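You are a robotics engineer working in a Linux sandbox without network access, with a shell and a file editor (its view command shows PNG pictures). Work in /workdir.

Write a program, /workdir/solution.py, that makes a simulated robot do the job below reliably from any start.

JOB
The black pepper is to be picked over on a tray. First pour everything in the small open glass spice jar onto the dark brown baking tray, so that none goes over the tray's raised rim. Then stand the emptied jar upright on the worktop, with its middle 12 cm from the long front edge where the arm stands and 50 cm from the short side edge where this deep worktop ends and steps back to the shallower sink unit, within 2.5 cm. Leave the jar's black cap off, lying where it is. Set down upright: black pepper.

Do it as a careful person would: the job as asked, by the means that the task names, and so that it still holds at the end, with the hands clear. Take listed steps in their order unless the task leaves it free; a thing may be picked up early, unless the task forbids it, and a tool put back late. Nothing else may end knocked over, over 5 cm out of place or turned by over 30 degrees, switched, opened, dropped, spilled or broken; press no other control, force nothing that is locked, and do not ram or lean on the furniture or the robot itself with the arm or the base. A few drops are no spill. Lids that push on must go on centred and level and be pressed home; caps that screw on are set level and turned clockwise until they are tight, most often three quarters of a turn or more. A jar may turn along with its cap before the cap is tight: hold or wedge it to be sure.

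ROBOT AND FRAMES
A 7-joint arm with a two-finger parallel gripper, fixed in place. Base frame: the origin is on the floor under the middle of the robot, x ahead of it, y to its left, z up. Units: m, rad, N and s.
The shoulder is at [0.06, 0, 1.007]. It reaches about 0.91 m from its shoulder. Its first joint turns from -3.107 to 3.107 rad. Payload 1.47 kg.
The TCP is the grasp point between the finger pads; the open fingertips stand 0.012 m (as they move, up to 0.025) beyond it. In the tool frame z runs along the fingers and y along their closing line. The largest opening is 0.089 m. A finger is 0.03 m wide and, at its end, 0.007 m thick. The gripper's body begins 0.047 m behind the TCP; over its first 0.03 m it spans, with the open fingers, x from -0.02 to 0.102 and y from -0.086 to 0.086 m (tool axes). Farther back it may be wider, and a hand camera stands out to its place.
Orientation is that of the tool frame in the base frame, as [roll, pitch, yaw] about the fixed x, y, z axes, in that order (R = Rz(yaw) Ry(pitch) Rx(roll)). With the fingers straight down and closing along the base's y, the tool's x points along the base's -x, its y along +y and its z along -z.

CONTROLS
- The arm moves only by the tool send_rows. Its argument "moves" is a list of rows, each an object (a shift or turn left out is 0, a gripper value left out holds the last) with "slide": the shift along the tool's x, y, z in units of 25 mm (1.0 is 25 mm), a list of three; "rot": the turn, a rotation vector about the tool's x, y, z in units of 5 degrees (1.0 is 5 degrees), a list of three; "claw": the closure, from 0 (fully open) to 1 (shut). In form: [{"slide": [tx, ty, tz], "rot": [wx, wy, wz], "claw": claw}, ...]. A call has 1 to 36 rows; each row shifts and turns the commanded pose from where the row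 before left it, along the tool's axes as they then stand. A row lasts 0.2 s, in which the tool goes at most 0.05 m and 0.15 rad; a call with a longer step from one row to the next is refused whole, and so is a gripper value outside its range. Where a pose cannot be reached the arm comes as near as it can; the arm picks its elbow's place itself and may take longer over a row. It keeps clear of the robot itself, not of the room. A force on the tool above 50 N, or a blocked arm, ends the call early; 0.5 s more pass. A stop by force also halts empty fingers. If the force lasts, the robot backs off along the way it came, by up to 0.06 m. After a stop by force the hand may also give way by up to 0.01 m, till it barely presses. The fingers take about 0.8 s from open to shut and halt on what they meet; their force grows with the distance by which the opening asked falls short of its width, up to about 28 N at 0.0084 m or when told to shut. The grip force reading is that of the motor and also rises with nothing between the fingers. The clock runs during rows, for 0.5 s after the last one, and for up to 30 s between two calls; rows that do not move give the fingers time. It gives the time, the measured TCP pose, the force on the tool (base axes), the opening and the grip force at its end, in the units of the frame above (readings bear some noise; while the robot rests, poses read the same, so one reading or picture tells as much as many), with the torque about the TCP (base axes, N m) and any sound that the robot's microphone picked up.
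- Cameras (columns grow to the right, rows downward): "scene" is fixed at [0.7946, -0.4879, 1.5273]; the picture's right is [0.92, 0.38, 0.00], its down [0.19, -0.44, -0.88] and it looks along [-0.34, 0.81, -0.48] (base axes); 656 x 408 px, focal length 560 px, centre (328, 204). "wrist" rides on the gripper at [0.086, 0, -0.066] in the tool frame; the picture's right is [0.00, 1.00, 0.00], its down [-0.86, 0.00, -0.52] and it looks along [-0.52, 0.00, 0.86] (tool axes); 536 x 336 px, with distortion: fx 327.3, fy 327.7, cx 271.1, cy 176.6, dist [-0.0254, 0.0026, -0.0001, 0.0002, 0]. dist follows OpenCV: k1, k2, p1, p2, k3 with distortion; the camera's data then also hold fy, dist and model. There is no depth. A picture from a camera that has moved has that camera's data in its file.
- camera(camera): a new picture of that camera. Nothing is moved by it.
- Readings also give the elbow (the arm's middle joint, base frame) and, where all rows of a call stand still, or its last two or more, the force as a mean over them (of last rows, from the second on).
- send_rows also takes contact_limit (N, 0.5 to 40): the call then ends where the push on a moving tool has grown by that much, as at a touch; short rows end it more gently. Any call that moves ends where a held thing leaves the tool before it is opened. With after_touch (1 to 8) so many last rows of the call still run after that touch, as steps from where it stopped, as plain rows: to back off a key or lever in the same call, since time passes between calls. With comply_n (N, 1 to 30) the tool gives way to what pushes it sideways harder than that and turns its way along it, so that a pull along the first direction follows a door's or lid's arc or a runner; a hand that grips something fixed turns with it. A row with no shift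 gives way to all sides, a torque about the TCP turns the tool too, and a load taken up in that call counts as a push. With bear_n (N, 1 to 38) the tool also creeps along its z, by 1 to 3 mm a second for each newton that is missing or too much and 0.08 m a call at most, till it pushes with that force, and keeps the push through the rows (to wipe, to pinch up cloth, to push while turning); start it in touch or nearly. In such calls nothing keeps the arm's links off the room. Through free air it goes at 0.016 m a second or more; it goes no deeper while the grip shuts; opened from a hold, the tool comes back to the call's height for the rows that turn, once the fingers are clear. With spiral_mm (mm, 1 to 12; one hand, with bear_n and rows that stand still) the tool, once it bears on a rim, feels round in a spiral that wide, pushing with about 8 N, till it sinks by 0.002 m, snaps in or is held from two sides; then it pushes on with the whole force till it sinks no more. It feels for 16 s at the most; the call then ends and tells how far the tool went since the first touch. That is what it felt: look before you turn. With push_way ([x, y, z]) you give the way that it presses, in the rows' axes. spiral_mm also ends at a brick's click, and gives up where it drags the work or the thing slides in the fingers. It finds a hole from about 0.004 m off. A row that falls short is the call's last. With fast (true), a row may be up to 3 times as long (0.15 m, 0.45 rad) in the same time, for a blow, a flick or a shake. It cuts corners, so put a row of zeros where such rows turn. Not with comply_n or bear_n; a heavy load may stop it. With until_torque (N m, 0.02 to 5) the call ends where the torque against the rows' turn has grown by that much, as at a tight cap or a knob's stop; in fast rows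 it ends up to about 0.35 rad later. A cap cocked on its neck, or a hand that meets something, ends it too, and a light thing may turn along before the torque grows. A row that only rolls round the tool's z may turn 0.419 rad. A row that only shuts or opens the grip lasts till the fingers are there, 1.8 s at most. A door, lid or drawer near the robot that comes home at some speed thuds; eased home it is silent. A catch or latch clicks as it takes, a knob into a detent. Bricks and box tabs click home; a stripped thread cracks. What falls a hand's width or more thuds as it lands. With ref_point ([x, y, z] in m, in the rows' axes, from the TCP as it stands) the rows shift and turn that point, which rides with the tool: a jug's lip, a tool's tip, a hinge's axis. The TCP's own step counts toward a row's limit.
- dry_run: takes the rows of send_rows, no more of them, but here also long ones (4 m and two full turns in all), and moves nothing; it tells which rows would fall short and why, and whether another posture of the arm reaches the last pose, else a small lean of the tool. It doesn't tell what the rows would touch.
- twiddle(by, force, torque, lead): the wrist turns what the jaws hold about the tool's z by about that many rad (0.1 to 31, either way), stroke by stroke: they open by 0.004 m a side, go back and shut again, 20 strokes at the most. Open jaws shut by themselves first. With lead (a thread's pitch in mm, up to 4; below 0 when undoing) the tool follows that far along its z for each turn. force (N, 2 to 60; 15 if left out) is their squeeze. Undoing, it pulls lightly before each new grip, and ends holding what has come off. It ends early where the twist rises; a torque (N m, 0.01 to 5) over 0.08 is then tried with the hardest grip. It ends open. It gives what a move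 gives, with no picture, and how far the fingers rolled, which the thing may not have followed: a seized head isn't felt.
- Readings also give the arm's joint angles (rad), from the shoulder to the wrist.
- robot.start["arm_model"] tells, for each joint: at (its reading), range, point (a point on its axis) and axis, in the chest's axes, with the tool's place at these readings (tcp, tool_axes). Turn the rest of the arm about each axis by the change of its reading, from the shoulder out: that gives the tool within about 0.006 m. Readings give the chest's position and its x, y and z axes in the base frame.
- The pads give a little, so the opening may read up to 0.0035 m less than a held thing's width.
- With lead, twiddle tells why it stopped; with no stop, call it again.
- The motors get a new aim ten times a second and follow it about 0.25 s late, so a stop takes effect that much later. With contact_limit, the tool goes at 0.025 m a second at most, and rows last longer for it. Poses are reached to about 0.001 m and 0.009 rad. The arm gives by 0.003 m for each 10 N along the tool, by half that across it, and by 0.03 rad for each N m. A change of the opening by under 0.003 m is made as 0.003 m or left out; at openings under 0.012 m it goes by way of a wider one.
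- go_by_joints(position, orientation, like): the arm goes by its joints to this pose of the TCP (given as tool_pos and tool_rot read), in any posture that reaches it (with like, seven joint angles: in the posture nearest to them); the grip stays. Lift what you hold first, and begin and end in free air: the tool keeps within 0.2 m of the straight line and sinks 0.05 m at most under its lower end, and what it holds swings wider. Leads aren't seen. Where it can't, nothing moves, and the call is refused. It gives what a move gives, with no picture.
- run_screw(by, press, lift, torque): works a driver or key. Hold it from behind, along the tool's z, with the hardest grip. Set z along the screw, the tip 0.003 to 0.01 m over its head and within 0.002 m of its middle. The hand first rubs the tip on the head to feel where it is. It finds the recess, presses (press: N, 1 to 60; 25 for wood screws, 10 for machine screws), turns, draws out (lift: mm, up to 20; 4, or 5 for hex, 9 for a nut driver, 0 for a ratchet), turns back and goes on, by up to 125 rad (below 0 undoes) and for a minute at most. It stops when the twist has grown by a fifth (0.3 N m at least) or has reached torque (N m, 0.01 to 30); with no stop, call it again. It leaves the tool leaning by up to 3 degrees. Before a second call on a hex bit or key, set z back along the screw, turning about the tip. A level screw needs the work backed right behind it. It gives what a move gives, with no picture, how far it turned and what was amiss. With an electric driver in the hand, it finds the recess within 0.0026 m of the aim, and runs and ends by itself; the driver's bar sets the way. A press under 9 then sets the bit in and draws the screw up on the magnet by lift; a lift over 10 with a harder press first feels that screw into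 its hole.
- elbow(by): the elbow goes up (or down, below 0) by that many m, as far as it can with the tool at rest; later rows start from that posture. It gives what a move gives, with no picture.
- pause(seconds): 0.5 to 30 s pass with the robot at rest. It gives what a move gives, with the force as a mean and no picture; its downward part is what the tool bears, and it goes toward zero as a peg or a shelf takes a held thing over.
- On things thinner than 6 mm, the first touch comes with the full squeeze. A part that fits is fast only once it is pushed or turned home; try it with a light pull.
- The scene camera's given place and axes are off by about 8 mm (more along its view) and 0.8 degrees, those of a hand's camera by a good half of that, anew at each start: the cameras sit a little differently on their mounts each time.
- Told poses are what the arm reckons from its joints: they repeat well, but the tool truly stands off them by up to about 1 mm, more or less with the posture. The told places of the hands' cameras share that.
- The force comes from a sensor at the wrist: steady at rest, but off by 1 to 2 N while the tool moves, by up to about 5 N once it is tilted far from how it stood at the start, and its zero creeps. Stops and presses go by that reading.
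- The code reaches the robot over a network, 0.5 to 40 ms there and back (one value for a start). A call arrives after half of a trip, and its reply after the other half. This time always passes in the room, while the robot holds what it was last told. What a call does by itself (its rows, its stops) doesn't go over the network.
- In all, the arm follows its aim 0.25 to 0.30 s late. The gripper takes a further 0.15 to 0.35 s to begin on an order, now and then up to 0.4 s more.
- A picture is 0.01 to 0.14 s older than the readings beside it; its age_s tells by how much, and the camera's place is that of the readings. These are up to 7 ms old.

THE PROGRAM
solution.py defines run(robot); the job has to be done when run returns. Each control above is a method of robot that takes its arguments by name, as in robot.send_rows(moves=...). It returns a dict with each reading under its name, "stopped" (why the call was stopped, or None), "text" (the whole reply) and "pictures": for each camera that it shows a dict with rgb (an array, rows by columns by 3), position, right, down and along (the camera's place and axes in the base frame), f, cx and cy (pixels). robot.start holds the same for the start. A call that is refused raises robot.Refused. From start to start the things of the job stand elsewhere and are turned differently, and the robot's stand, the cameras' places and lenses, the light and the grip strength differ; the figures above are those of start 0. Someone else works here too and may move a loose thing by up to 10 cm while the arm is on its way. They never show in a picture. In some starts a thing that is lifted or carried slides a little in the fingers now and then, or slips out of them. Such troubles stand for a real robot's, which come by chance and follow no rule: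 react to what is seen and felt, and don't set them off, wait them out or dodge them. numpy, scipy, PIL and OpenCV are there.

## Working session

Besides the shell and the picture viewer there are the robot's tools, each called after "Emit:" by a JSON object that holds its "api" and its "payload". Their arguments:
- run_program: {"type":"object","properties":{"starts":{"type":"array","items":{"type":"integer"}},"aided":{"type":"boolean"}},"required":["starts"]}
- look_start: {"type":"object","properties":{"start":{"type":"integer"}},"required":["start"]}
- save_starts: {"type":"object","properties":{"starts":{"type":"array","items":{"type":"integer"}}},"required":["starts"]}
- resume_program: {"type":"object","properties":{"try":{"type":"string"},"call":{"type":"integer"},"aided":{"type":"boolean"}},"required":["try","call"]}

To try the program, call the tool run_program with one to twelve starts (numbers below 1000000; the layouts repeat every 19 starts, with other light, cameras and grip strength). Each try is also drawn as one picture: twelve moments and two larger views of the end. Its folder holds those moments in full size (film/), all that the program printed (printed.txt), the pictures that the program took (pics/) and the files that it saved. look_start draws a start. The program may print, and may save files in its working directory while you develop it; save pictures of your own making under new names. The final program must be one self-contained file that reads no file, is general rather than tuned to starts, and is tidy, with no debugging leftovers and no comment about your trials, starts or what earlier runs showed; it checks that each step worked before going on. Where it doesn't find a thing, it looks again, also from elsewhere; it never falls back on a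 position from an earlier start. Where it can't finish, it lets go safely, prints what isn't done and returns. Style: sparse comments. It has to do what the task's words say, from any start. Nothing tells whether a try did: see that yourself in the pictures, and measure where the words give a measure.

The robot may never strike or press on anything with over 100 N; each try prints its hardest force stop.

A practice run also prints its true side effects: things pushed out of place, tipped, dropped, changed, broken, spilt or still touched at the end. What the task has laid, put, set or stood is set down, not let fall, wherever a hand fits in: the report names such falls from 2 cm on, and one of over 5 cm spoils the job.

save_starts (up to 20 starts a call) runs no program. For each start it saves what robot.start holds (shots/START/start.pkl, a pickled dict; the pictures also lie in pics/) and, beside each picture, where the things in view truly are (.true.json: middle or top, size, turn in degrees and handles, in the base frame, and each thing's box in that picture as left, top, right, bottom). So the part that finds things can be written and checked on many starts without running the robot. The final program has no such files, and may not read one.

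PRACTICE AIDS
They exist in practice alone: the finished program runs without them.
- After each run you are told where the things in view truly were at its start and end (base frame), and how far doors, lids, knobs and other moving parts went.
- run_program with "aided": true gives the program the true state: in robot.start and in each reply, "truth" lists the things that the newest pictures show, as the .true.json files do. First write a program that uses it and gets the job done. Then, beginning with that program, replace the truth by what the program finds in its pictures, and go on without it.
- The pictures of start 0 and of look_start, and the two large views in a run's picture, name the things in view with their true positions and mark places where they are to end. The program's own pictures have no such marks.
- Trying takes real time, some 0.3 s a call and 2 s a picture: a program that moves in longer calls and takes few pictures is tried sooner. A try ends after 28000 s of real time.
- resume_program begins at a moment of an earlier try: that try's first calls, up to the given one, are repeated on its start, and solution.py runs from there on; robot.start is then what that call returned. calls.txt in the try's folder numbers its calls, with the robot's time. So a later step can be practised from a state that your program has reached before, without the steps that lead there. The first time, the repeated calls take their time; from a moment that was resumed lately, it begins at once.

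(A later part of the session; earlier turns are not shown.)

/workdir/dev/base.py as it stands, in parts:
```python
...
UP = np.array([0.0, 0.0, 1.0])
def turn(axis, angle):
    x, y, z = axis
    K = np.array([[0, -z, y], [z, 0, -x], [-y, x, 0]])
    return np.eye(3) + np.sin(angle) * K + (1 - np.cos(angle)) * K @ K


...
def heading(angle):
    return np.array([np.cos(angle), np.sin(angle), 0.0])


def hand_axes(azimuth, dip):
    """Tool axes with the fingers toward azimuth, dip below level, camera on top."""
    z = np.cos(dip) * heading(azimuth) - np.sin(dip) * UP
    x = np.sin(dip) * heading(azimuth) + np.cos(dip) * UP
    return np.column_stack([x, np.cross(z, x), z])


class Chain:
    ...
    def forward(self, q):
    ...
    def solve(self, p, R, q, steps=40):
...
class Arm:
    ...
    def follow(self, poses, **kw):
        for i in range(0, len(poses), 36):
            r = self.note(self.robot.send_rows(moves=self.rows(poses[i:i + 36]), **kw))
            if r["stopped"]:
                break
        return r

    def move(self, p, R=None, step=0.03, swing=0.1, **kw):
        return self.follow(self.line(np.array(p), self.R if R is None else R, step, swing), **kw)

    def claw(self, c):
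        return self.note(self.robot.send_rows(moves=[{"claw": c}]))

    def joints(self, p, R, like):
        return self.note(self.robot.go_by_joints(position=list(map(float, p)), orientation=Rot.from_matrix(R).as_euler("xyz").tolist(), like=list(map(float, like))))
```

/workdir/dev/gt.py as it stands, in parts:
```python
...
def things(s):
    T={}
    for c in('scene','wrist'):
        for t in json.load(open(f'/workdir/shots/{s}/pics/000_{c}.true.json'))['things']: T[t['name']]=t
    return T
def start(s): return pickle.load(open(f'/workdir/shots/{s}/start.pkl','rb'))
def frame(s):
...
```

```bash
cd /workdir/runs/005_start0; grep -v "^      {" printed.txt | cut -c1-400; ls . pics; head -20 calls.txt | cut -c1-200
```

```text
[{'name': 'black pepper jar', 'centre': [0.655, 0.091, 0.96], 'size': [0.043, 0.043, 0.1], 'yaw': -33.0, 'tilt': 0, 'foot_top_z': [0.91, 1.01]}, {'name': 'baking tray', 'centre': [0.655, 0.417, 0.922], 'size': [0.25, 0.33, 0.024], 'yaw': -45.0, 'tilt': 0, 'foot_top_z': [0.91, 0.934]}, {'name': 'front ledge', 'top': [0.912, -0.29, 0.91], 'size': [1.5, 0.25], 'yaw': -45.0}]
[-0.274 -0.088 -0.031  2.065  1.26   1.119 -1.832]
hi 2.8 None [0.601 0.017 1.117] [-0.22  -0.084 -0.086  2.061  1.255  1.122 -1.829] [-0.3, -0.3, -1.3] [0.13, -0.09, -0.01] 0.0889 0.0 []
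time_s: 2.8
tool_pos: [0.6014, 0.0171, 1.1167]
tool_rot: [-3.128, -1.134, 0.926]
contact_force: [-0.3, -0.3, -1.3]
ft_torque: [0.13, -0.09, -0.01]
width: 0.0889
grasp_force: 0.0
joint angles: [-0.22, -0.084, -0.086, 2.061, 1.255, 1.122, -1.829]
elbow: [0.0859, -0.0101, 1.3031]
chest position: [-0.0, -0.0, 1.0071]
chest axes: [[1.0, -0.0001, 0.0], [0.0001, 1.0, 0.0], [0.0, 0.0, 1.0]] dict_keys(['stopped', 'text', 'time_s', 'tool_pos', 'tool_rot', 'contact_force', 'ft_torque', 'width', 'grasp_force', 'joint angles', 'elbow', 'chest position', 'chest axes', 'truth', 'pictures'])
{'stopped': None, 'text': 'every row is in reach', 'every row is in reach': '', 'truth': [{'name': 'black pepper jar', 'centre': [0.655, 0.091, 0.96], 'size': [0.043, 0.043, 0.1], 'yaw': -33.0, 'tilt': 0, 'foot_top_z': [0.91, 1.01]}, {'name': 'baking tray', 'centre': [0.655, 0.417, 0.922], 'size': [0.25, 0.33, 0.024], 'yaw': -45.0, 'tilt': 0, 'foot_top_z': [0.91, 0.934]}], 'pictures': {}}
pre 4.4 None [0.601 0.019 0.997] [-0.209  0.061 -0.084  2.201  1.424  1.049 -2.154] [-0.6, -0.1, -1.3] [0.12, -0.09, -0.04] 0.0889 0.0 []
time_s: 4.4
tool_pos: [0.6014, 0.0187, 0.9972]
tool_rot: [3.123, -1.138, 0.957]
contact_force: [-0.6, -0.1, -1.3]
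ft_torque: [0.12, -0.09, -0.04]
width: 0.0889
grasp_force: 0.0
joint angles: [-0.209, 0.061, -0.084, 2.201, 1.424, 1.049, -2.154]
elbow: [0.1268, -0.0189, 1.296]
joints allow a turn about the tool's z of: [5.061, -0.873]
chest position: [-0.0, -0.0, 1.0071]
chest axes: [[1.0, 0.0, 0.0], [0.0, 1.0, 0.0], [0.0, 0.0, 1.0]]
g 6.8 None [0.656 0.091 0.956] [-0.099  0.248  0.014  2.073  1.583  0.876 -2.203] [-0.6, -0.2, -0.9] [0.08, -0.08, -0.04] 0.0889 0.0 []
closed 9.0 None [0.655 0.091 0.955] [-0.101  0.248  0.014  2.075  1.585  0.88  -2.203] [-0.6, -0.2, -1.0] [0.1, -0.09, -0.02] 0.0426 27.3 []
p 10.0 None [0.655 0.091 0.955] [-0.101  0.248  0.014  2.075  1.585  0.88  -2.203] [-0.6, -0.2, -1.0] [0.11, -0.09, -0.01] 0.0426 27.5 []
lift 11.8 None [0.655 0.091 1.015] [-0.096  0.147  0.007  2.051  1.484  0.887 -2.04 ] [-0.5, -0.1, -2.6] [0.13, -0.09, -0.03] 0.0426 27.9 []
p 12.9 None [0.655 0.091 1.015] [-0.096  0.147  0.007  2.051  1.484  0.887 -2.04 ] [-0.5, -0.1, -2.5] [0.12, -0.08, -0.02] 0.0426 28.0 []
over 16.7 None [0.613 0.388 1.035] [ 0.182  0.318  0.271  1.902  1.902  0.803 -2.311] [-0.8, -0.6, -2.7] [0.17, -0.05, -0.06] 0.0426 27.6 []
45 20.5 None [0.614 0.388 1.035] [ 0.15   0.323  0.309  1.899  1.894  0.787 -1.522] [-0.6, -0.5, -2.6] [0.15, -0.04, -0.03] 0.0426 27.6 []
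p 22.0 None [0.614 0.388 1.035] [ 0.15   0.323  0.309  1.899  1.894  0.787 -1.522] [-0.6, -0.5, -2.7] [0.16, -0.04, -0.05] 0.0426 26.9 []
70 24.4 None [0.614 0.389 1.035] [ 0.134  0.328  0.328  1.894  1.881  0.78  -1.086] [-0.5, -0.5, -2.7] [0.16, -0.04, -0.03] 0.0426 27.2 []
p 26.0 None [0.614 0.389 1.035] [ 0.134  0.328  0.328  1.894  1.881  0.78  -1.086] [-0.5, -0.5, -2.5] [0.13, -0.02, -0.02] 0.0426 27.9 []
85 27.8 None [0.615 0.389 1.035] [ 0.077  0.335  0.396  1.894  1.887  0.763 -0.836] [-0.8, -0.4, -2.5] [0.13, -0.04, -0.08] 0.0426 27.3 []
p 29.4 None [0.615 0.389 1.035] [ 0.077  0.335  0.396  1.894  1.887  0.763 -0.836] [-0.7, -0.6, -2.6] [0.15, -0.05, -0.05] 0.0426 27.3 []
100 31.2 None [0.614 0.389 1.035] [ 0.065  0.337  0.408  1.894  1.876  0.763 -0.574] [-0.5, -0.6, -2.6] [0.14, -0.03, -0.04] 0.0426 27.4 []
p 32.8 None [0.614 0.389 1.035] [ 0.065  0.337  0.408  1.894  1.876  0.763 -0.574] [-0.5, -0.6, -2.6] [0.14, -0.03, -0.04] 0.0426 27.7 []
115 34.6 None [0.613 0.388 1.034] [ 0.056  0.333  0.421  1.899  1.88   0.75  -0.312] [-0.7, -0.6, -2.6] [0.15, -0.05, -0.04] 0.0426 27.4 []
p 36.1 None [0.613 0.388 1.034] [ 0.056  0.333  0.421  1.899  1.88   0.75  -0.312] [-0.7, -0.6, -2.5] [0.15, -0.03, -0.05] 0.0426 28.3 []
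130 38.0 None [0.614 0.389 1.035] [ 0.044  0.34   0.433  1.892  1.874  0.756 -0.052] [-0.6, -0.4, -2.5] [0.12, -0.03, -0.05] 0.0426 28.2 []
p 39.5 None [0.614 0.389 1.035] [ 0.044  0.34   0.433  1.892  1.874  0.756 -0.052] [-0.7, -0.5, -2.5] [0.14, -0.04, -0.07] 0.0426 28.1 []
150 41.6 None [0.614 0.388 1.034] [0.03  0.34  0.449 1.894 1.862 0.749 0.304] [-0.4, -0.5, -2.3] [0.13, -0.02, -0.02] 0.0426 27.8 []
p 43.1 None [0.614 0.388 1.034] [0.03  0.34  0.449 1.894 1.862 0.749 0.304] [-0.5, -0.6, -2.4] [0.13, -0.03, -0.03] 0.0426 27.9 []
170 45.2 None [0.614 0.388 1.036] [0.014 0.342 0.466 1.892 1.862 0.747 0.651] [-0.7, -0.5, -2.4] [0.14, -0.03, -0.05] 0.0426 27.5 []
p 46.7 None [0.614 0.388 1.036] [0.014 0.342 0.466 1.892 1.862 0.747 0.651] [-0.7, -0.5, -2.4] [0.14, -0.03, -0.07] 0.0426 27.3 []
back 54.2 None [0.614 0.388 1.035] [ 0.155  0.321  0.304  1.902  1.908  0.789 -2.321] [-0.6, -0.3, -2.6] [0.17, -0.05, -0.05] 0.0426 27.6 []
p 55.2 None [0.614 0.388 1.035] [ 0.155  0.321  0.304  1.902  1.908  0.789 -2.321] [-0.8, -0.6, -2.5] [0.16, -0.05, -0.07] 0.0426 27.3 []
goal 57.8 None [0.41  0.183 1.   ] [-0.126 -0.22   0.047  2.475  1.161  1.398 -2.25 ] [-0.4, -0.6, -2.2] [0.15, -0.01, -0.06] 0.0426 27.8 []
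down 61.1 stopped in row 14: the force on the tool changed by as much as was asked; the commanded pose now lies on the row's line, as far along as the tool got [0.41  0.184 0.955] [-0.115 -0.124  0.051  2.508  1.192  1.335 -2.365] [-0.5, -0.7, -0.6] [0.13, 0.02, -0.06] 0.0426 27.8 []
open 62.7 None [0.41  0.184 0.955] [-0.115 -0.126  0.052  2.508  1.192  1.335 -2.365] [-0.3, -0.7, -0.9] [0.16, 0.0, -0.04] 0.0889 0.1 []
out 64.8 None [0.415 0.093 0.997] [-0.239 -0.133 -0.099  2.382  0.988  1.562 -2.332] [-0.3, -0.5, -1.1] [0.17, 0.01, -0.05] 0.0889 0.1 []
up 66.2 None [0.414 0.093 1.098] [-0.237 -0.262 -0.117  2.241  0.979  1.712 -2.108] [-0.4, -0.6, -1.0] [0.17, -0.01, -0.06] 0.0889 0.1 []
.:
calls.txt
film
film.png
pics
printed.txt
solution.py

pics:
000_scene.json
000_scene.png
000_wrist.json
000_wrist.png
002_wrist.json
002_wrist.png
003_scene.json
003_scene.png
017_scene.json
017_scene.png
020_scene.json
020_scene.png
023_scene.json
023_scene.png
026_scene.json
026_scene.png
029_scene.json
029_scene.png
032_scene.json
032_scene.png
035_scene.json
035_scene.png
038_scene.json
038_scene.png
1 2.8 s go_by_joints
2 2.8 s camera
3 2.9 s camera
4 2.9 s dry_run
5 4.4 s send_rows
6 6.8 s send_rows
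7 9.0 s send_rows
8 10.0 s pause
9 11.8 s send_rows
10 12.9 s pause
11 16.7 s send_rows
12 20.5 s send_rows
13 22.0 s pause
14 22.0 s camera
15 24.4 s send_rows
16 26.0 s pause
17 26.0 s camera
18 27.8 s send_rows
19 29.4 s pause
20 29.4 s camera
```

View /workdir/runs/005_start0/film.png

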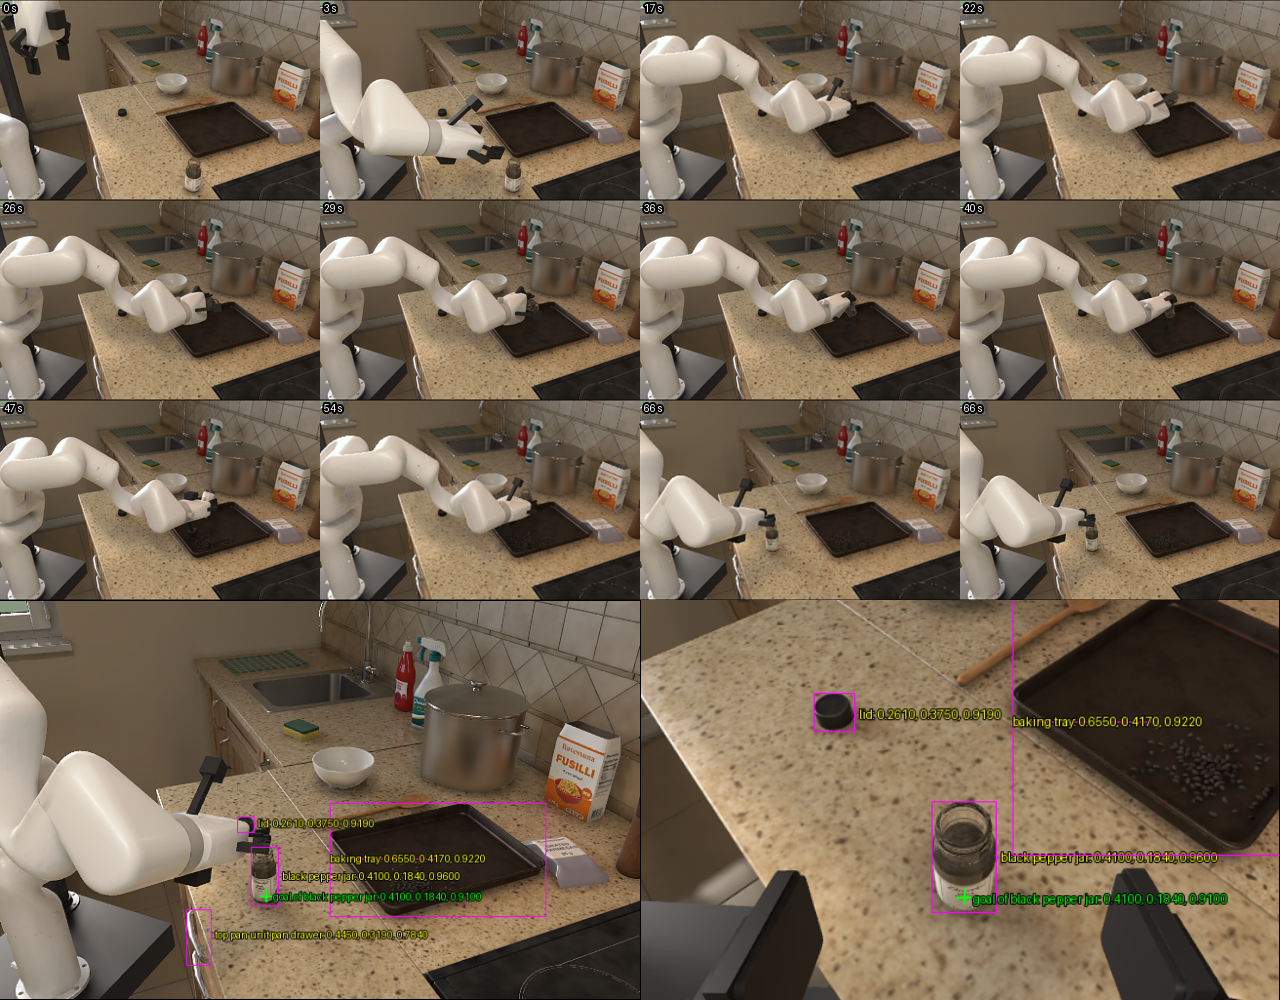

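```bash
cd /workdir/runs/005_start0; ls film; python3 - <<'E'
import cv2,numpy as np,glob
fs=sorted(glob.glob('film/*'))
for f in fs: print(f,cv2.imread(f).shape)
out=[]
for n in (17,20,23,26,29,32,35,38):
    try: im=cv2.imread(f'pics/{n:03d}_scene.png')[150:330,320:540]
    except: continue
    im=(255*(im/255.)**0.6).astype(np.uint8)
    out.append(cv2.resize(im,None,fx=2.2,fy=2.2,interpolation=cv2.INTER_CUBIC))
cv2.imwrite('/workdir/dev/a.png',np.vstack([np.hstack(out[:4]),np.hstack(out[4:])]))
E
```

```text
00_0s.png
01_3s.png
02_17s.png
03_22s.png
04_26s.png
05_29s.png
06_36s.png
07_40s.png
08_47s.png
09_54s.png
10_66s.png
11_66s.png
film/00_0s.png (400, 640, 3)
film/01_3s.png (400, 640, 3)
film/02_17s.png (400, 640, 3)
film/03_22s.png (400, 640, 3)
film/04_26s.png (400, 640, 3)
film/05_29s.png (400, 640, 3)
film/06_36s.png (400, 640, 3)
film/07_40s.png (400, 640, 3)
film/08_47s.png (400, 640, 3)
film/09_54s.png (400, 640, 3)
film/10_66s.png (400, 640, 3)
film/11_66s.png (400, 640, 3)
```

View /workdir/dev/a.png

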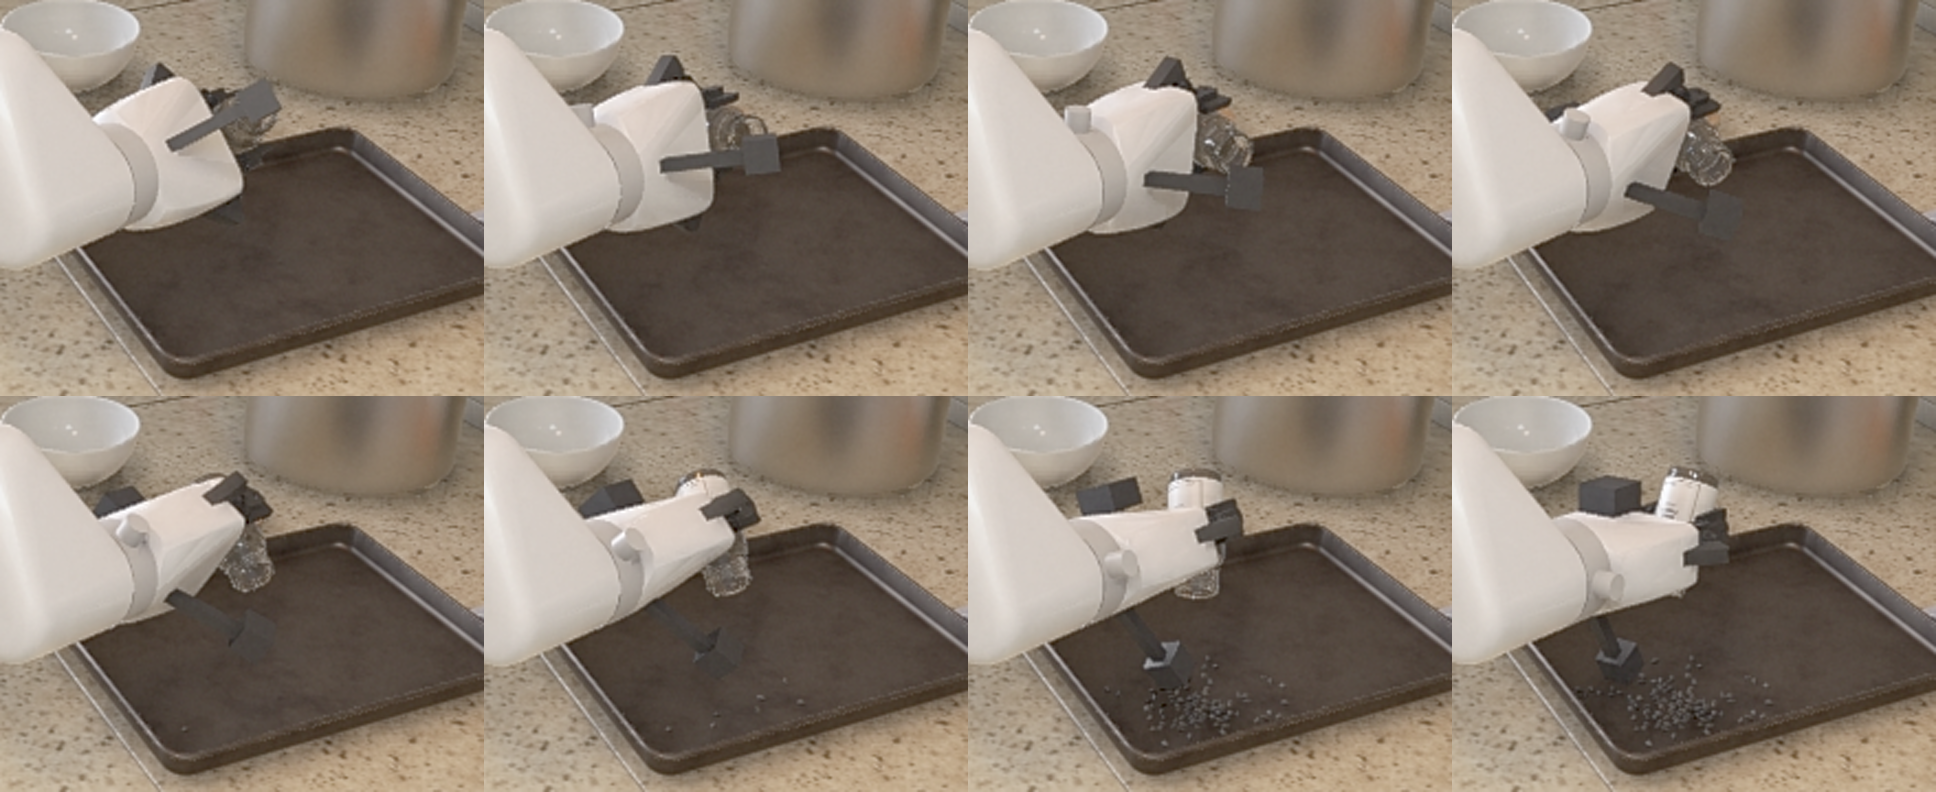

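```bash
cd /workdir; cat > dev/k2.py <<'E'
import sys;sys.path.insert(0,'/workdir/dev')
from base import *
import gt
np.set_printoptions(precision=2,suppress=True,linewidth=220)
ch=Chain(gt.start(0))
p=gt.start(0)['pictures']['scene'];r=p['along']+(417-328)/560.5*p['right']+(292-204)/560.5*p['down'];print(p['position']+r*(0.913-p['position'][2])/r[2])
def best(p,R):
    q=np.array([-0.3,0.1,0,2.2,1.5,1.0,-2.2])
    q=ch.solve(p,R,q)
    if q is None: return None
    for _ in range(30):
        q2=q.copy();q2[2]*=0.7;q2=ch.solve(p,R,q2)
        if q2 is None: break
        q=q2
    return q
for dip,z in((27,0.96),(5,1.03)):
  for r in (0.28,0.33,0.4,0.5,0.6,0.7,0.75,0.8):
    for da in (20,30,40,50,60,70,80,90):
        p=np.array([0.06+r,0,z]);R=hand_axes(np.radians(da),np.radians(dip))
        q=best(p,R)
        if q is None: continue
        _,_,pts,_=ch.forward(q)
        if q[3]<2.8 and q[5]>0.4 and q[6]>-2.8 and q[3]>0.8 and q[5]<1.9 and da%20==0 or (r>0.65 and da==30): print(dip,r,da,q,'elbow',pts[3],'wrist',pts[4])
E
python3 dev/k2.py
```

```text
[0.63 0.31 0.91]
27 0.28 80 [-0.73 -0.29 -0.    2.61  0.85  1.61 -2.48] elbow [0.04 0.02 1.3 ] wrist [ 0.26 -0.18  1.13]
27 0.33 60 [-0.66 -0.42 -0.    2.74  1.13  1.35 -2.31] elbow [0.   0.04 1.3 ] wrist [ 0.24 -0.14  1.12]
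27 0.33 80 [-0.63 -0.15 -0.    2.49  0.93  1.54 -2.44] elbow [ 0.07 -0.    1.3 ] wrist [ 0.31 -0.18  1.12]
27 0.4 40 [-0.37 -0.44 -0.    2.78  1.53  0.9  -2.2 ] elbow [-0.01  0.03  1.29] wrist [ 0.27 -0.08  1.11]
27 0.4 60 [-0.51 -0.2  -0.    2.56  1.23  1.24 -2.3 ] elbow [0.05 0.   1.3 ] wrist [ 0.31 -0.14  1.12]
27 0.4 80 [-0.53  0.03 -0.    2.29  1.    1.49 -2.38] elbow [ 0.11 -0.03  1.3 ] wrist [ 0.37 -0.18  1.12]
27 0.5 20 [-0.06 -0.18  0.    2.52  2.17  0.45 -2.41] elbow [0.06 0.   1.3 ] wrist [ 0.36 -0.02  1.12]
27 0.5 40 [-0.26 -0.09  0.    2.46  1.64  0.82 -2.24] elbow [ 0.08 -0.01  1.3 ] wrist [ 0.37 -0.08  1.11]
27 0.5 60 [-0.39  0.08 -0.    2.25  1.3   1.16 -2.24] elbow [ 0.13 -0.03  1.29] wrist [ 0.41 -0.14  1.11]
27 0.5 80 [-0.42  0.29 -0.    1.96  1.05  1.45 -2.28] elbow [ 0.18 -0.06  1.27] wrist [ 0.47 -0.18  1.12]
27 0.6 20 [-0.04  0.13  0.    2.17  2.13  0.41 -2.35] elbow [ 0.15 -0.    1.29] wrist [ 0.46 -0.02  1.12]
27 0.6 40 [-0.2   0.2   0.    2.11  1.63  0.77 -2.17] elbow [ 0.17 -0.02  1.28] wrist [ 0.47 -0.08  1.11]
27 0.6 60 [-0.31  0.35 -0.    1.9   1.31  1.12 -2.14] elbow [ 0.2  -0.05  1.26] wrist [ 0.5  -0.14  1.11]
27 0.6 80 [-0.36  0.58 -0.    1.55  1.08  1.47 -2.14] elbow [ 0.25 -0.07  1.22] wrist [ 0.56 -0.19  1.11]
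27 0.7 30 [-0.09  0.44  0.    1.78  1.73  0.55 -2.06] elbow [ 0.23 -0.02  1.25] wrist [ 0.55 -0.04  1.1 ]
27 0.7 40 [-0.16  0.49  0.    1.72  1.54  0.74 -2.01] elbow [ 0.24 -0.03  1.24] wrist [ 0.56 -0.08  1.1 ]
27 0.7 60 [-0.26  0.66  0.    1.45  1.26  1.13 -1.97] elbow [ 0.27 -0.06  1.21] wrist [ 0.6  -0.14  1.1 ]
27 0.7 80 [-0.32  0.99  0.    0.89  1.08  1.55 -1.91] elbow [ 0.32 -0.08  1.12] wrist [ 0.65 -0.19  1.09]
27 0.75 30 [-0.08  0.6   0.    1.56  1.62  0.53 -1.93] elbow [ 0.27 -0.02  1.22] wrist [ 0.59 -0.04  1.1 ]
27 0.75 40 [-0.15  0.64  0.    1.49  1.46  0.73 -1.9 ] elbow [ 0.28 -0.03  1.21] wrist [ 0.6  -0.08  1.09]
27 0.75 60 [-0.25  0.85  0.    1.14  1.22  1.15 -1.85] elbow [ 0.31 -0.06  1.16] wrist [ 0.64 -0.15  1.09]
27 0.8 30 [-0.07  0.77  0.    1.3   1.48  0.53 -1.76] elbow [ 0.3  -0.02  1.18] wrist [ 0.64 -0.04  1.09]
27 0.8 40 [-0.14  0.83  0.    1.2   1.36  0.74 -1.75] elbow [ 0.31 -0.03  1.17] wrist [ 0.65 -0.08  1.08]
5 0.33 60 [-0.83 -0.33 -0.    2.71  1.28  1.72 -2.41] elbow [0.03 0.03 1.3 ] wrist [ 0.23 -0.18  1.11]
5 0.33 80 [-0.76 -0.05 -0.    2.42  1.07  1.9  -2.48] elbow [ 0.09 -0.03  1.3 ] wrist [ 0.3  -0.23  1.11]
5 0.4 60 [-0.66 -0.15 -0.    2.54  1.41  1.6  -2.4 ] elbow [ 0.07 -0.    1.3 ] wrist [ 0.29 -0.18  1.11]
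5 0.4 80 [-0.64  0.11 -0.    2.23  1.17  1.83 -2.42] elbow [ 0.13 -0.05  1.29] wrist [ 0.37 -0.23  1.11]
5 0.5 20 [-0.18 -0.29  0.    2.64  2.39  0.83 -2.63] elbow [0.03 0.01 1.3 ] wrist [ 0.32 -0.05  1.12]
5 0.5 40 [-0.39 -0.13 -0.    2.51  1.87  1.18 -2.42] elbow [ 0.07 -0.01  1.3 ] wrist [ 0.34 -0.12  1.11]
5 0.5 60 [-0.5   0.1  -0.    2.25  1.53  1.49 -2.36] elbow [ 0.13 -0.04  1.29] wrist [ 0.39 -0.18  1.11]
5 0.5 80 [-0.51  0.35 -0.    1.92  1.28  1.77 -2.31] elbow [ 0.19 -0.07  1.26] wrist [ 0.46 -0.23  1.1 ]
5 0.6 20 [-0.13  0.04  0.    2.29  2.44  0.8  -2.65] elbow [ 0.12 -0.01  1.3 ] wrist [ 0.42 -0.05  1.12]
5 0.6 40 [-0.29  0.16  0.    2.18  1.93  1.1  -2.4 ] elbow [ 0.15 -0.03  1.29] wrist [ 0.44 -0.12  1.11]
5 0.6 60 [-0.4   0.36 -0.    1.91  1.59  1.42 -2.27] elbow [ 0.2  -0.06  1.26] wrist [ 0.49 -0.18  1.1 ]
5 0.6 80 [-0.43  0.63 -0.    1.51  1.36  1.74 -2.17] elbow [ 0.26 -0.09  1.21] wrist [ 0.56 -0.23  1.09]
5 0.7 20 [-0.1   0.33  0.    1.9   2.42  0.71 -2.59] elbow [ 0.2  -0.01  1.27] wrist [ 0.52 -0.04  1.12]
5 0.7 30 [-0.17  0.37  0.    1.87  2.15  0.85 -2.42] elbow [ 0.21 -0.03  1.26] wrist [ 0.53 -0.08  1.11]
5 0.7 40 [-0.23  0.44  0.    1.79  1.93  1.02 -2.3 ] elbow [ 0.23 -0.04  1.25] wrist [ 0.54 -0.11  1.1 ]
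5 0.7 60 [-0.33  0.66  0.    1.47  1.6   1.36 -2.12] elbow [ 0.27 -0.07  1.21] wrist [ 0.58 -0.18  1.09]
5 0.7 80 [-0.37  1.05  0.    0.84  1.42  1.73 -1.91] elbow [ 0.32 -0.1   1.11] wrist [ 0.65 -0.23  1.08]
5 0.75 20 [-0.08  0.49  0.    1.68  2.38  0.65 -2.53] elbow [ 0.24 -0.01  1.24] wrist [ 0.57 -0.04  1.11]
5 0.75 30 [-0.14  0.53  0.    1.64  2.11  0.8  -2.35] elbow [ 0.25 -0.03  1.23] wrist [ 0.57 -0.07  1.1 ]
5 0.75 40 [-0.21  0.6   0.    1.55  1.9   0.97 -2.22] elbow [ 0.26 -0.04  1.22] wrist [ 0.59 -0.11  1.1 ]
5 0.75 60 [-0.3   0.84  0.    1.18  1.59  1.33 -2.01] elbow [ 0.3  -0.08  1.16] wrist [ 0.63 -0.18  1.08]
5 0.8 20 [-0.07  0.66  0.    1.42  2.31  0.57 -2.43] elbow [ 0.28 -0.01  1.21] wrist [ 0.62 -0.04  1.11]
5 0.8 30 [-0.12  0.7   0.    1.38  2.05  0.74 -2.25] elbow [ 0.29 -0.03  1.2 ] wrist [ 0.62 -0.07  1.1 ]
5 0.8 40 [-0.18  0.77  0.    1.28  1.84  0.92 -2.11] elbow [ 0.3  -0.04  1.18] wrist [ 0.63 -0.11  1.09]
```

```bash
cd /workdir; python3 - <<'E' > dev/table.py
import sys;sys.path.insert(0,'/workdir/dev')
import gt,numpy as np
T={}
for s in range(19):
    c,u,v=gt.frame(s);j=gt.things(s)['black pepper jar']['centre']
    T[(j[0],j[1])]=(s,[round(float(x),4) for x in c],[round(float(x),4) for x in u])
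print('TABLE =',T)
E
cat > dev/e2.py <<'E'

HAND = np.array([(x, y, z) for x, ys, zs in [(0.112, 0.017, (-0.05, -0.09)), (-0.06, 0.022, (-0.07, -0.12)), (0.012, 0.078, (-0.03, -0.075)), (-0.012, 0.078, (-0.03, -0.075)),
                 (0.015, 0.035, (0.025,)), (-0.015, 0.035, (0.025,)), (0.045, 0.045, (-0.15, -0.25)), (-0.045, 0.045, (-0.15, -0.25))] for y in (-ys, ys) for z in zs])

def run(robot):
    np.set_printoptions(precision=3, suppress=True, linewidth=200)
    import json
    arm = Arm(robot); ch = arm.chain
    T = {t["name"]: t for t in robot.start["truth"]}
    j0 = T["black pepper jar"]["centre"]
    lay, c, u = TABLE[min(TABLE, key=lambda k: np.hypot(k[0] - j0[0], k[1] - j0[1]))]
    c = np.r_[c, 0.91]; u = np.r_[u, 0]; v = np.cross(UP, u)
    S = ch.shoulder
    log = []
    def az(p): return np.arctan2(p[1] - S[1], p[0] - S[0])
    def rad(p): return np.hypot(p[1] - S[1], p[0] - S[0])
    def show(n):
        r = arm.last
        for t in r.get("truth", []): T[t["name"]] = t
        print(n, r["time_s"], r["stopped"], arm.p, arm.q, r["contact_force"], r["width"], "jar", T["black pepper jar"]["centre"], T["black pepper jar"]["tilt"], "tray", T["baking tray"]["centre"])
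    def pic(n, cam="wrist"):
        r = robot.camera(camera=cam)
        for t in r.get("truth", []): T[t["name"]] = t
        log.append(dict(name=n, cam=cam, pic=r["pictures"][cam], p=arm.p, R=arm.R, width=arm.width, truth=dict(T), layout=lay))
        show(n)
    def jar(): return np.array(T["black pepper jar"]["centre"])
    def tray(): return np.array(T["baking tray"]["centre"])
    def view(n, P, lean=0.0, pair=True):
        a = az(P); R = hand_axes(a, np.radians(58.7 - lean))
        p = P - R @ [0.086, 0, -0.066]
        if not log:
            arm.joints(p, R, ch.solve(p, R, [a, -0.3, 0, 1.3, 0, 1.3, 0]))
        else:
            arm.move(p, R, step=0.045, swing=0.14)
        pic(n + "1")
        if pair:
            arm.move(p + 0.05 * R[:, 1] + 0.035 * heading(a), R); pic(n + "2")
    try:
        view("A", np.r_[S[:2], 1.42] + 0.38 * heading(az(arm.p)))
        ur = (S - c) @ u
        view("B", c + (ur - 0.35) * u + 0.08 * v + 0.48 * UP, 5)
        view("C", c + (ur + 0.08) * u + 0.18 * v + 0.48 * UP, 18)
        view("D", c + (ur + 0.3) * u + 0.08 * v + 0.48 * UP, 5)
        view("E", np.r_[jar()[:2], 1.24], 0, False)
        side = 1 if az(c + 0.5 * u + 0.12 * v) > 0 else -1
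        def axes(p, dip): return hand_axes(az(p) + side * np.radians(np.interp(rad(p), [0.3, 0.4, 0.5, 0.6, 0.8], [80, 65, 52, 45, 35])), dip)
        dip = np.radians(27)
        def grasp(): return np.r_[jar()[:2], 0.96]
        R = axes(grasp(), dip)
        hi = grasp() - 0.14 * R[:, 2] + 0.09 * UP
        arm.joints(hi, R, ch.solve(hi, R, [az(hi) - side * 0.4, 0, 0, 2.2, side * 1.4, 1.2, -side * 2.2])); pic("hi")
        for k in range(3):
            g = grasp(); R = axes(g, dip)
            arm.move(g - 0.10 * R[:, 2] + 0.02 * UP, R); pic("pre")
            if np.linalg.norm(g - grasp()) > 0.003: continue
            arm.move(g - 0.05 * R[:, 2], R); pic("near")
            if np.linalg.norm(g - grasp()) < 0.003: break
            arm.move(g - 0.14 * R[:, 2] + 0.06 * UP, R)
        arm.move(g, R, step=0.01); pic("at")
        arm.claw(1.0); pic("closed")
        arm.move(g + [0, 0, 0.045], R, step=0.01); pic("lift")
        aim = tray(); aim[2] = 0.91
        aim -= max(0, rad(aim) - 0.76) * heading(az(aim))
        Rp = axes(aim, 0); a = np.arctan2(Rp[1, 2], Rp[0, 2])
        axis = R.T @ UP
        def att(roll):
            A = hand_axes(a, np.interp(roll, [0, 1.2], [dip, np.radians(6)]))
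            return turn(A[:, 2], side * roll) @ A
        m = att(np.radians(135)) @ axis; m[2] = 0
        xy = aim - 0.05 * m - 0.025 * m / np.linalg.norm(m)
        def pose(roll):
            A = att(roll)
            return np.r_[xy[:2], max(1.005, 0.91 + 0.02 - (HAND @ A[2]).min())], A
        P, A = pose(0)
        mid = P - 0.16 * A[:, 2] * [1, 1, 0]
        arm.move(mid, A, step=0.02); pic("mid"); pic("mids", "scene")
        arm.move(P, A, step=0.02); pic("over")
        arm.follow([pose(r) for r in np.radians(np.arange(5, 96, 5))]); pic("r95")
        arm.follow([pose(r) for r in np.radians(np.arange(97, 140, 1.25))]); pic("r140")
        arm.follow([pose(r) for r in np.radians(np.arange(141, 180.1, 1.5))]); robot.pause(seconds=1.0); pic("r180"); pic("r180s", "scene")
        arm.follow([pose(r) for r in np.radians(np.arange(174, -1, -6))]); pic("back")
        G = c + 0.5 * u + 0.12 * v; G[2] = 1.005
        Rg = axes(G, dip)
        arm.move(G, Rg, step=0.02); pic("goal")
        arm.move(G - [0, 0, 0.07], Rg, step=0.004, contact_limit=3); pic("down")
        arm.claw(0.0); show("open")
        arm.move(arm.p - 0.1 * Rg[:, 2], step=0.015); pic("out")
        arm.move(arm.p + [0, 0, 0.15]); pic("up")
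        view("F", np.r_[tray()[:2] - 0.12 * heading(az(tray()))[:2], 1.26], 18, False)
    finally:
        import pickle
        pickle.dump(log, open("log.pkl", "wb"))
E
cat dev/base.py dev/table.py dev/e2.py > solution.py
```

```text
(no output)
```

Emit:
{"api": "run_program", "payload": {"starts": [3,16], "aided": true}}

```text
start 3: the program ran to its end; ended at 81 s after 56 calls; force stops 0; side effects: none; picture: runs/006_start3/film.png
truly, at the start (base frame, m): black pepper jar middle [0.413, -0.23, 0.96], turned -135.0 degrees; baking tray middle [0.655, -0.117, 0.922], turned -100.0 degrees; front ledge top [0.39, -0.8, 0.91], turned -90.0 degrees
truly, at the end (base frame, m): black pepper jar middle [0.37, -0.11, 0.96], turned -135.0 degrees; baking tray middle [0.655, -0.117, 0.922], turned -100.0 degrees; front ledge top [0.39, -0.8, 0.91], turned -90.0 degrees; wooden spoon middle [0.68, 0.08, 0.918], turned 2.0 degrees; lid middle [0.4, 0.13, 0.919], turned -90.0 degrees; top pan unit pan drawer middle [0.491, -0.039, 0.784], slid to 0.0 (shut 0.0, open 0.475); cereal bowl middle [0.68, 0.24, 0.944], turned -90.0 degrees
truly, parts that move: top pan unit pan drawer slides from 0 (shut) to 475 (open) mm: 0 at the start, 0 to 0 on the way, 0 at the end
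.0 None [ 0.557 -0.062  1.003] [ 0.131 -0.106  0.073  2.354 -1.391  0.986  2.093] [-0.3, 0.8, -1.7] 0.0419 jar [0.556, -0.062, 1.003] 0 tray [0.655, -0.117, 0.922]
mids 37.0 None [ 0.557 -0.062  1.003] [ 0.131 -0.106  0.073  2.354 -1.391  0.986  2.093] [-0.3, 0.8, -1.7] 0.0419 jar [0.556, -0.062, 1.003] 0 tray [0.655, -0.117, 0.922]
over 39.9 None [ 0.637 -0.18   1.005] [-0.035  0.122 -0.093  2.096 -1.555  0.721  2.032] [-0.3, 1.1, -1.9] 0.0419 jar [0.636, -0.18, 1.005] 0 tray [0.655, -0.117, 0.922]
r95 44.2 None [ 0.636 -0.18   1.006] [ 0.079  0.201 -0.106  2.18  -1.967  1.063  0.808] [-0.5, 1.0, -1.9] 0.0419 jar [0.635, -0.181, 1.006] 91 tray [0.655, -0.117, 0.922]
r140 51.8 None [ 0.636 -0.18   1.02 ] [ 0.099  0.171 -0.131  2.175 -1.948  1.044 -0.016] [-0.5, 1.2, -2.1] 0.0419 jar [0.636, -0.18, 1.02] 129 tray [0.655, -0.117, 0.922]
r180 57.7 None [ 0.636 -0.18   1.036] [ 0.112  0.14  -0.148  2.169 -1.937  1.026 -0.759] [-0.3, 1.2, -1.9] 0.0419 jar [0.636, -0.18, 1.036] 147 tray [0.655, -0.117, 0.922]
r180s 57.7 None [ 0.636 -0.18   1.036] [ 0.112  0.14  -0.148  2.169 -1.937  1.026 -0.759] [-0.3, 1.2, -1.9] 0.0419 jar [0.636, -0.18, 1.036] 147 tray [0.655, -0.117, 0.922]
back 65.8 None [ 0.637 -0.18   1.004] [-0.042  0.126 -0.082  2.091 -1.545  0.728  2.026] [-0.2, 1.1, -1.5] 0.0419 jar [0.636, -0.18, 1.004] 0 tray [0.655, -0.117, 0.922]
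goal 69.1 None [ 0.369 -0.11   1.006] [ 0.201 -0.302  0.113  2.505 -0.937  1.567  2.292] [-0.5, 0.7, -1.7] 0.0419 jar [0.369, -0.11, 1.005] 0 tray [0.655, -0.117, 0.922]
down 72.3 stopped in row 14: the force on the tool changed by as much as was asked; the commanded pose now lies on the row's line, as far along as the tool got [ 0.37 -0.11  0.96] [ 0.188 -0.209  0.113  2.548 -0.955  1.487  2.403] [-0.6, 0.0, 0.3] 0.0419 jar [0.37, -0.11, 0.96] 0 tray [0.655, -0.117, 0.922]
open 74.1 None [ 0.37 -0.11  0.96] [ 0.188 -0.209  0.113  2.548 -0.955  1.487  2.402] [0.1, 0.3, -0.1] 0.089 jar [0.37, -0.11, 0.96] 0 tray [0.655, -0.117, 0.922]
out 76.8 None [ 0.379 -0.023  1.005] [ 0.288 -0.141  0.251  2.332 -0.794  1.717  2.398] [-0.2, 0.7, -0.2] 0.089 jar [0.37, -0.11, 0.96] 0 tray [0.655, -0.117, 0.922]
up 78.3 None [ 0.378 -0.022  1.155] [ 0.276 -0.267  0.271  2.056 -0.845  1.979  2.089] [-0.3, 0.4, -0.3] 0.089 jar [0.37, -0.11, 0.96] 0 tray [0.655, -0.117, 0.922]
F1 81.1 None [ 0.532 -0.092  1.152] [ 0.674 -0.73  -0.693  2.349 -0.942  0.649  0.667] [-0.4, 1.1, -0.4] 0.089 jar [0.37, -0.11, 0.96] 0 tray [0.655, -0.117, 0.922]

start 16: the program ran to its end; ended at 74 s after 56 calls; force stops 0; side effects: baking tray was pushed out of place; cheese bag was pushed out of place; picture: runs/006_start16/film.png
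truly, at the start (base frame, m): black pepper jar middle [0.665, 0.156, 0.96], turned 144.0 degrees; baking tray middle [0.69, 0.523, 0.922], turned -45.0 degrees; front ledge top [0.948, -0.184, 0.91], turned -45.0 degrees
truly, at the end (base frame, m): black pepper jar middle [0.446, 0.272, 0.96], turned 166.0 degrees; baking tray middle [0.758, 0.619, 0.922], turned -57.0 degrees; wooden spoon middle [0.53, 0.643, 0.918], turned 47.0 degrees; cereal bowl middle [0.417, 0.757, 0.944], turned -45.0 degrees; stock pot lid middle [0.686, 0.94, 1.124], turned -35.0 degrees; bag of grated cheese middle [0.986, 0.641, 0.924]; top pan unit pan drawer middle [0.48, 0.425, 0.784], slid to 0.0 (shut 0.0, open 0.475); pepper mill middle [1.046, 0.629, 1.0], turned -45.0 degrees; lid middle [0.297, 0.481, 0.919], turned -45.0 degrees; stock pot middle [0.686, 0.94, 1.006], turned -35.0 degrees; fusilli box middle [0.94, 0.841, 1.005], turned -40.0 degrees
truly, parts that move: top pan unit pan drawer slides from 0 (shut) to 475 (open) mm: 0 at the start, 0 to 0 on the way, 0 at the end
.0424 jar [0.664, 0.155, 0.98] 1 tray [0.69, 0.523, 0.922]
mid 33.0 None [0.572 0.4   1.005] [ 0.154  0.278  0.387  1.922  1.442  0.642 -1.962] [-0.9, -2.3, 0.1] 0.0412 jar [0.571, 0.396, 0.979] 16 tray [0.691, 0.524, 0.922]
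mids 33.0 None [0.572 0.4   1.005] [ 0.154  0.278  0.387  1.922  1.442  0.642 -1.962] [-0.9, -2.3, 0.1] 0.0412 jar [0.571, 0.396, 0.979] 16 tray [0.691, 0.524, 0.922]
over 35.4 None [0.604 0.538 1.005] [ 0.414  0.62   0.389  1.48   1.241  0.428 -1.719] [-1.3, -1.7, 0.0] 0.0412 jar [0.603, 0.533, 0.98] 17 tray [0.758, 0.618, 0.922]
r95 39.8 None [0.606 0.537 1.004] [ 0.192  0.719  0.614  1.52   1.845  0.576 -0.771] [0.5, -1.0, -0.4] 0.0412 jar [0.584, 0.551, 1.006] 95 tray [0.758, 0.618, 0.922]
r140 47.3 None [0.605 0.538 1.021] [0.15  0.712 0.686 1.518 1.805 0.532 0.019] [0.5, -0.8, -0.2] 0.0412 jar [0.591, 0.551, 1.039] 137 tray [0.758, 0.618, 0.922]
r180 53.3 None [0.605 0.538 1.036] [0.117 0.709 0.74  1.513 1.761 0.499 0.766] [0.5, -0.9, 0.0] 0.0412 jar [0.607, 0.547, 1.057] 163 tray [0.758, 0.618, 0.922]
r180s 53.3 None [0.605 0.538 1.036] [0.117 0.709 0.74  1.513 1.761 0.499 0.766] [0.5, -0.9, 0.0] 0.0412 jar [0.607, 0.547, 1.057] 163 tray [0.758, 0.618, 0.922]
back 61.3 None [0.604 0.538 1.006] [ 0.445  0.614  0.344  1.475  1.253  0.449 -1.709] [-1.0, -1.1, 0.8] 0.0412 jar [0.603, 0.534, 0.983] 16 tray [0.758, 0.619, 0.922]
goal 64.9 None [0.445 0.29  1.005] [ 0.009 -0.115  0.243  2.349  1.333  1.134 -2.126] [0.0, -0.7, 0.1] 0.0412 jar [0.445, 0.286, 0.982] 16 tray [0.758, 0.619, 0.922]
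down 66.8 stopped in row 7: the force on the tool changed by as much as was asked; the commanded pose now lies on the row's line, as far along as the tool got [0.446 0.29  0.985] [ 0.014 -0.075  0.244  2.363  1.354  1.11  -2.178] [0.5, -0.8, 1.3] 0.0412 jar [0.446, 0.286, 0.962] 16 tray [0.758, 0.619, 0.922]
open 68.3 None [0.446 0.29  0.985] [ 0.014 -0.075  0.244  2.363  1.354  1.11  -2.178] [0.4, -0.7, 1.4] 0.0888 jar [0.446, 0.272, 0.96] 0 tray [0.758, 0.619, 0.922]
out 70.3 None [0.447 0.201 1.03 ] [-0.106 -0.183  0.093  2.344  1.171  1.347 -2.124] [0.1, -0.8, 1.1] 0.0888 jar [0.446, 0.272, 0.96] 0 tray [0.758, 0.619, 0.922]
up 71.8 None [0.447 0.201 1.18 ] [-0.103 -0.293  0.052  2.072  1.11   1.541 -1.789] [0.2, -0.6, 0.9] 0.0888 jar [0.446, 0.272, 0.96] 0 tray [0.758, 0.619, 0.922]
F1 74.2 None [0.664 0.534 1.155] [ 0.653  0.67   0.126  0.97  -0.117  0.644  0.052] [0.4, -1.4, 1.8] 0.0888 jar [0.446, 0.272, 0.96] 0 tray [0.758, 0.619, 0.922]
```

```bash
cd /workdir; cut -c1-230 runs/007_start16/printed.txt 2>/dev/null | head -20 || ls runs; ls runs runs/006_start3; cat > dev/lg.py <<'E'
import pickle,sys,cv2,numpy as np
def load(d):
    import glob
    return pickle.load(open(glob.glob(d+'/**/log.pkl',recursive=True)[0],'rb'))
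def sheet(items,out,cols=4,scale=0.9,gamma=1.0):
    ims=[]
    for n,im in items:
        im=cv2.resize(im[...,::-1],(int(536*scale),int(336*scale)),interpolation=cv2.INTER_AREA if scale<1 else cv2.INTER_CUBIC)
        im=(255*(im/255.)**gamma).astype(np.uint8).copy()
        cv2.putText(im,n,(3,14),0,0.5,(0,255,255),1);ims.append(im)
    while len(ims)%cols: ims.append(ims[0]*0)
    cv2.imwrite(out,np.vstack([np.hstack(ims[i:i+cols]) for i in range(0,len(ims),cols)]))
if __name__=='__main__':
    L=load(sys.argv[1]);names=sys.argv[3:]
    sheet([(e['name'],e['pic']['rgb']) for e in L if not names or e['name'] in names],sys.argv[2],gamma=0.8)
E
python3 dev/lg.py runs/006_start3 dev/a.png A1 A2 B1 C1 D1 E1 hi pre near at closed lift mid over r95 r140 r180 back out F1
```

```text
runs:
002_start1
003_start2
004_start5
005_start0
006_start16
006_start3

runs/006_start3:
calls.txt
film
film.png
log.pkl
pics
printed.txt
solution.py
```

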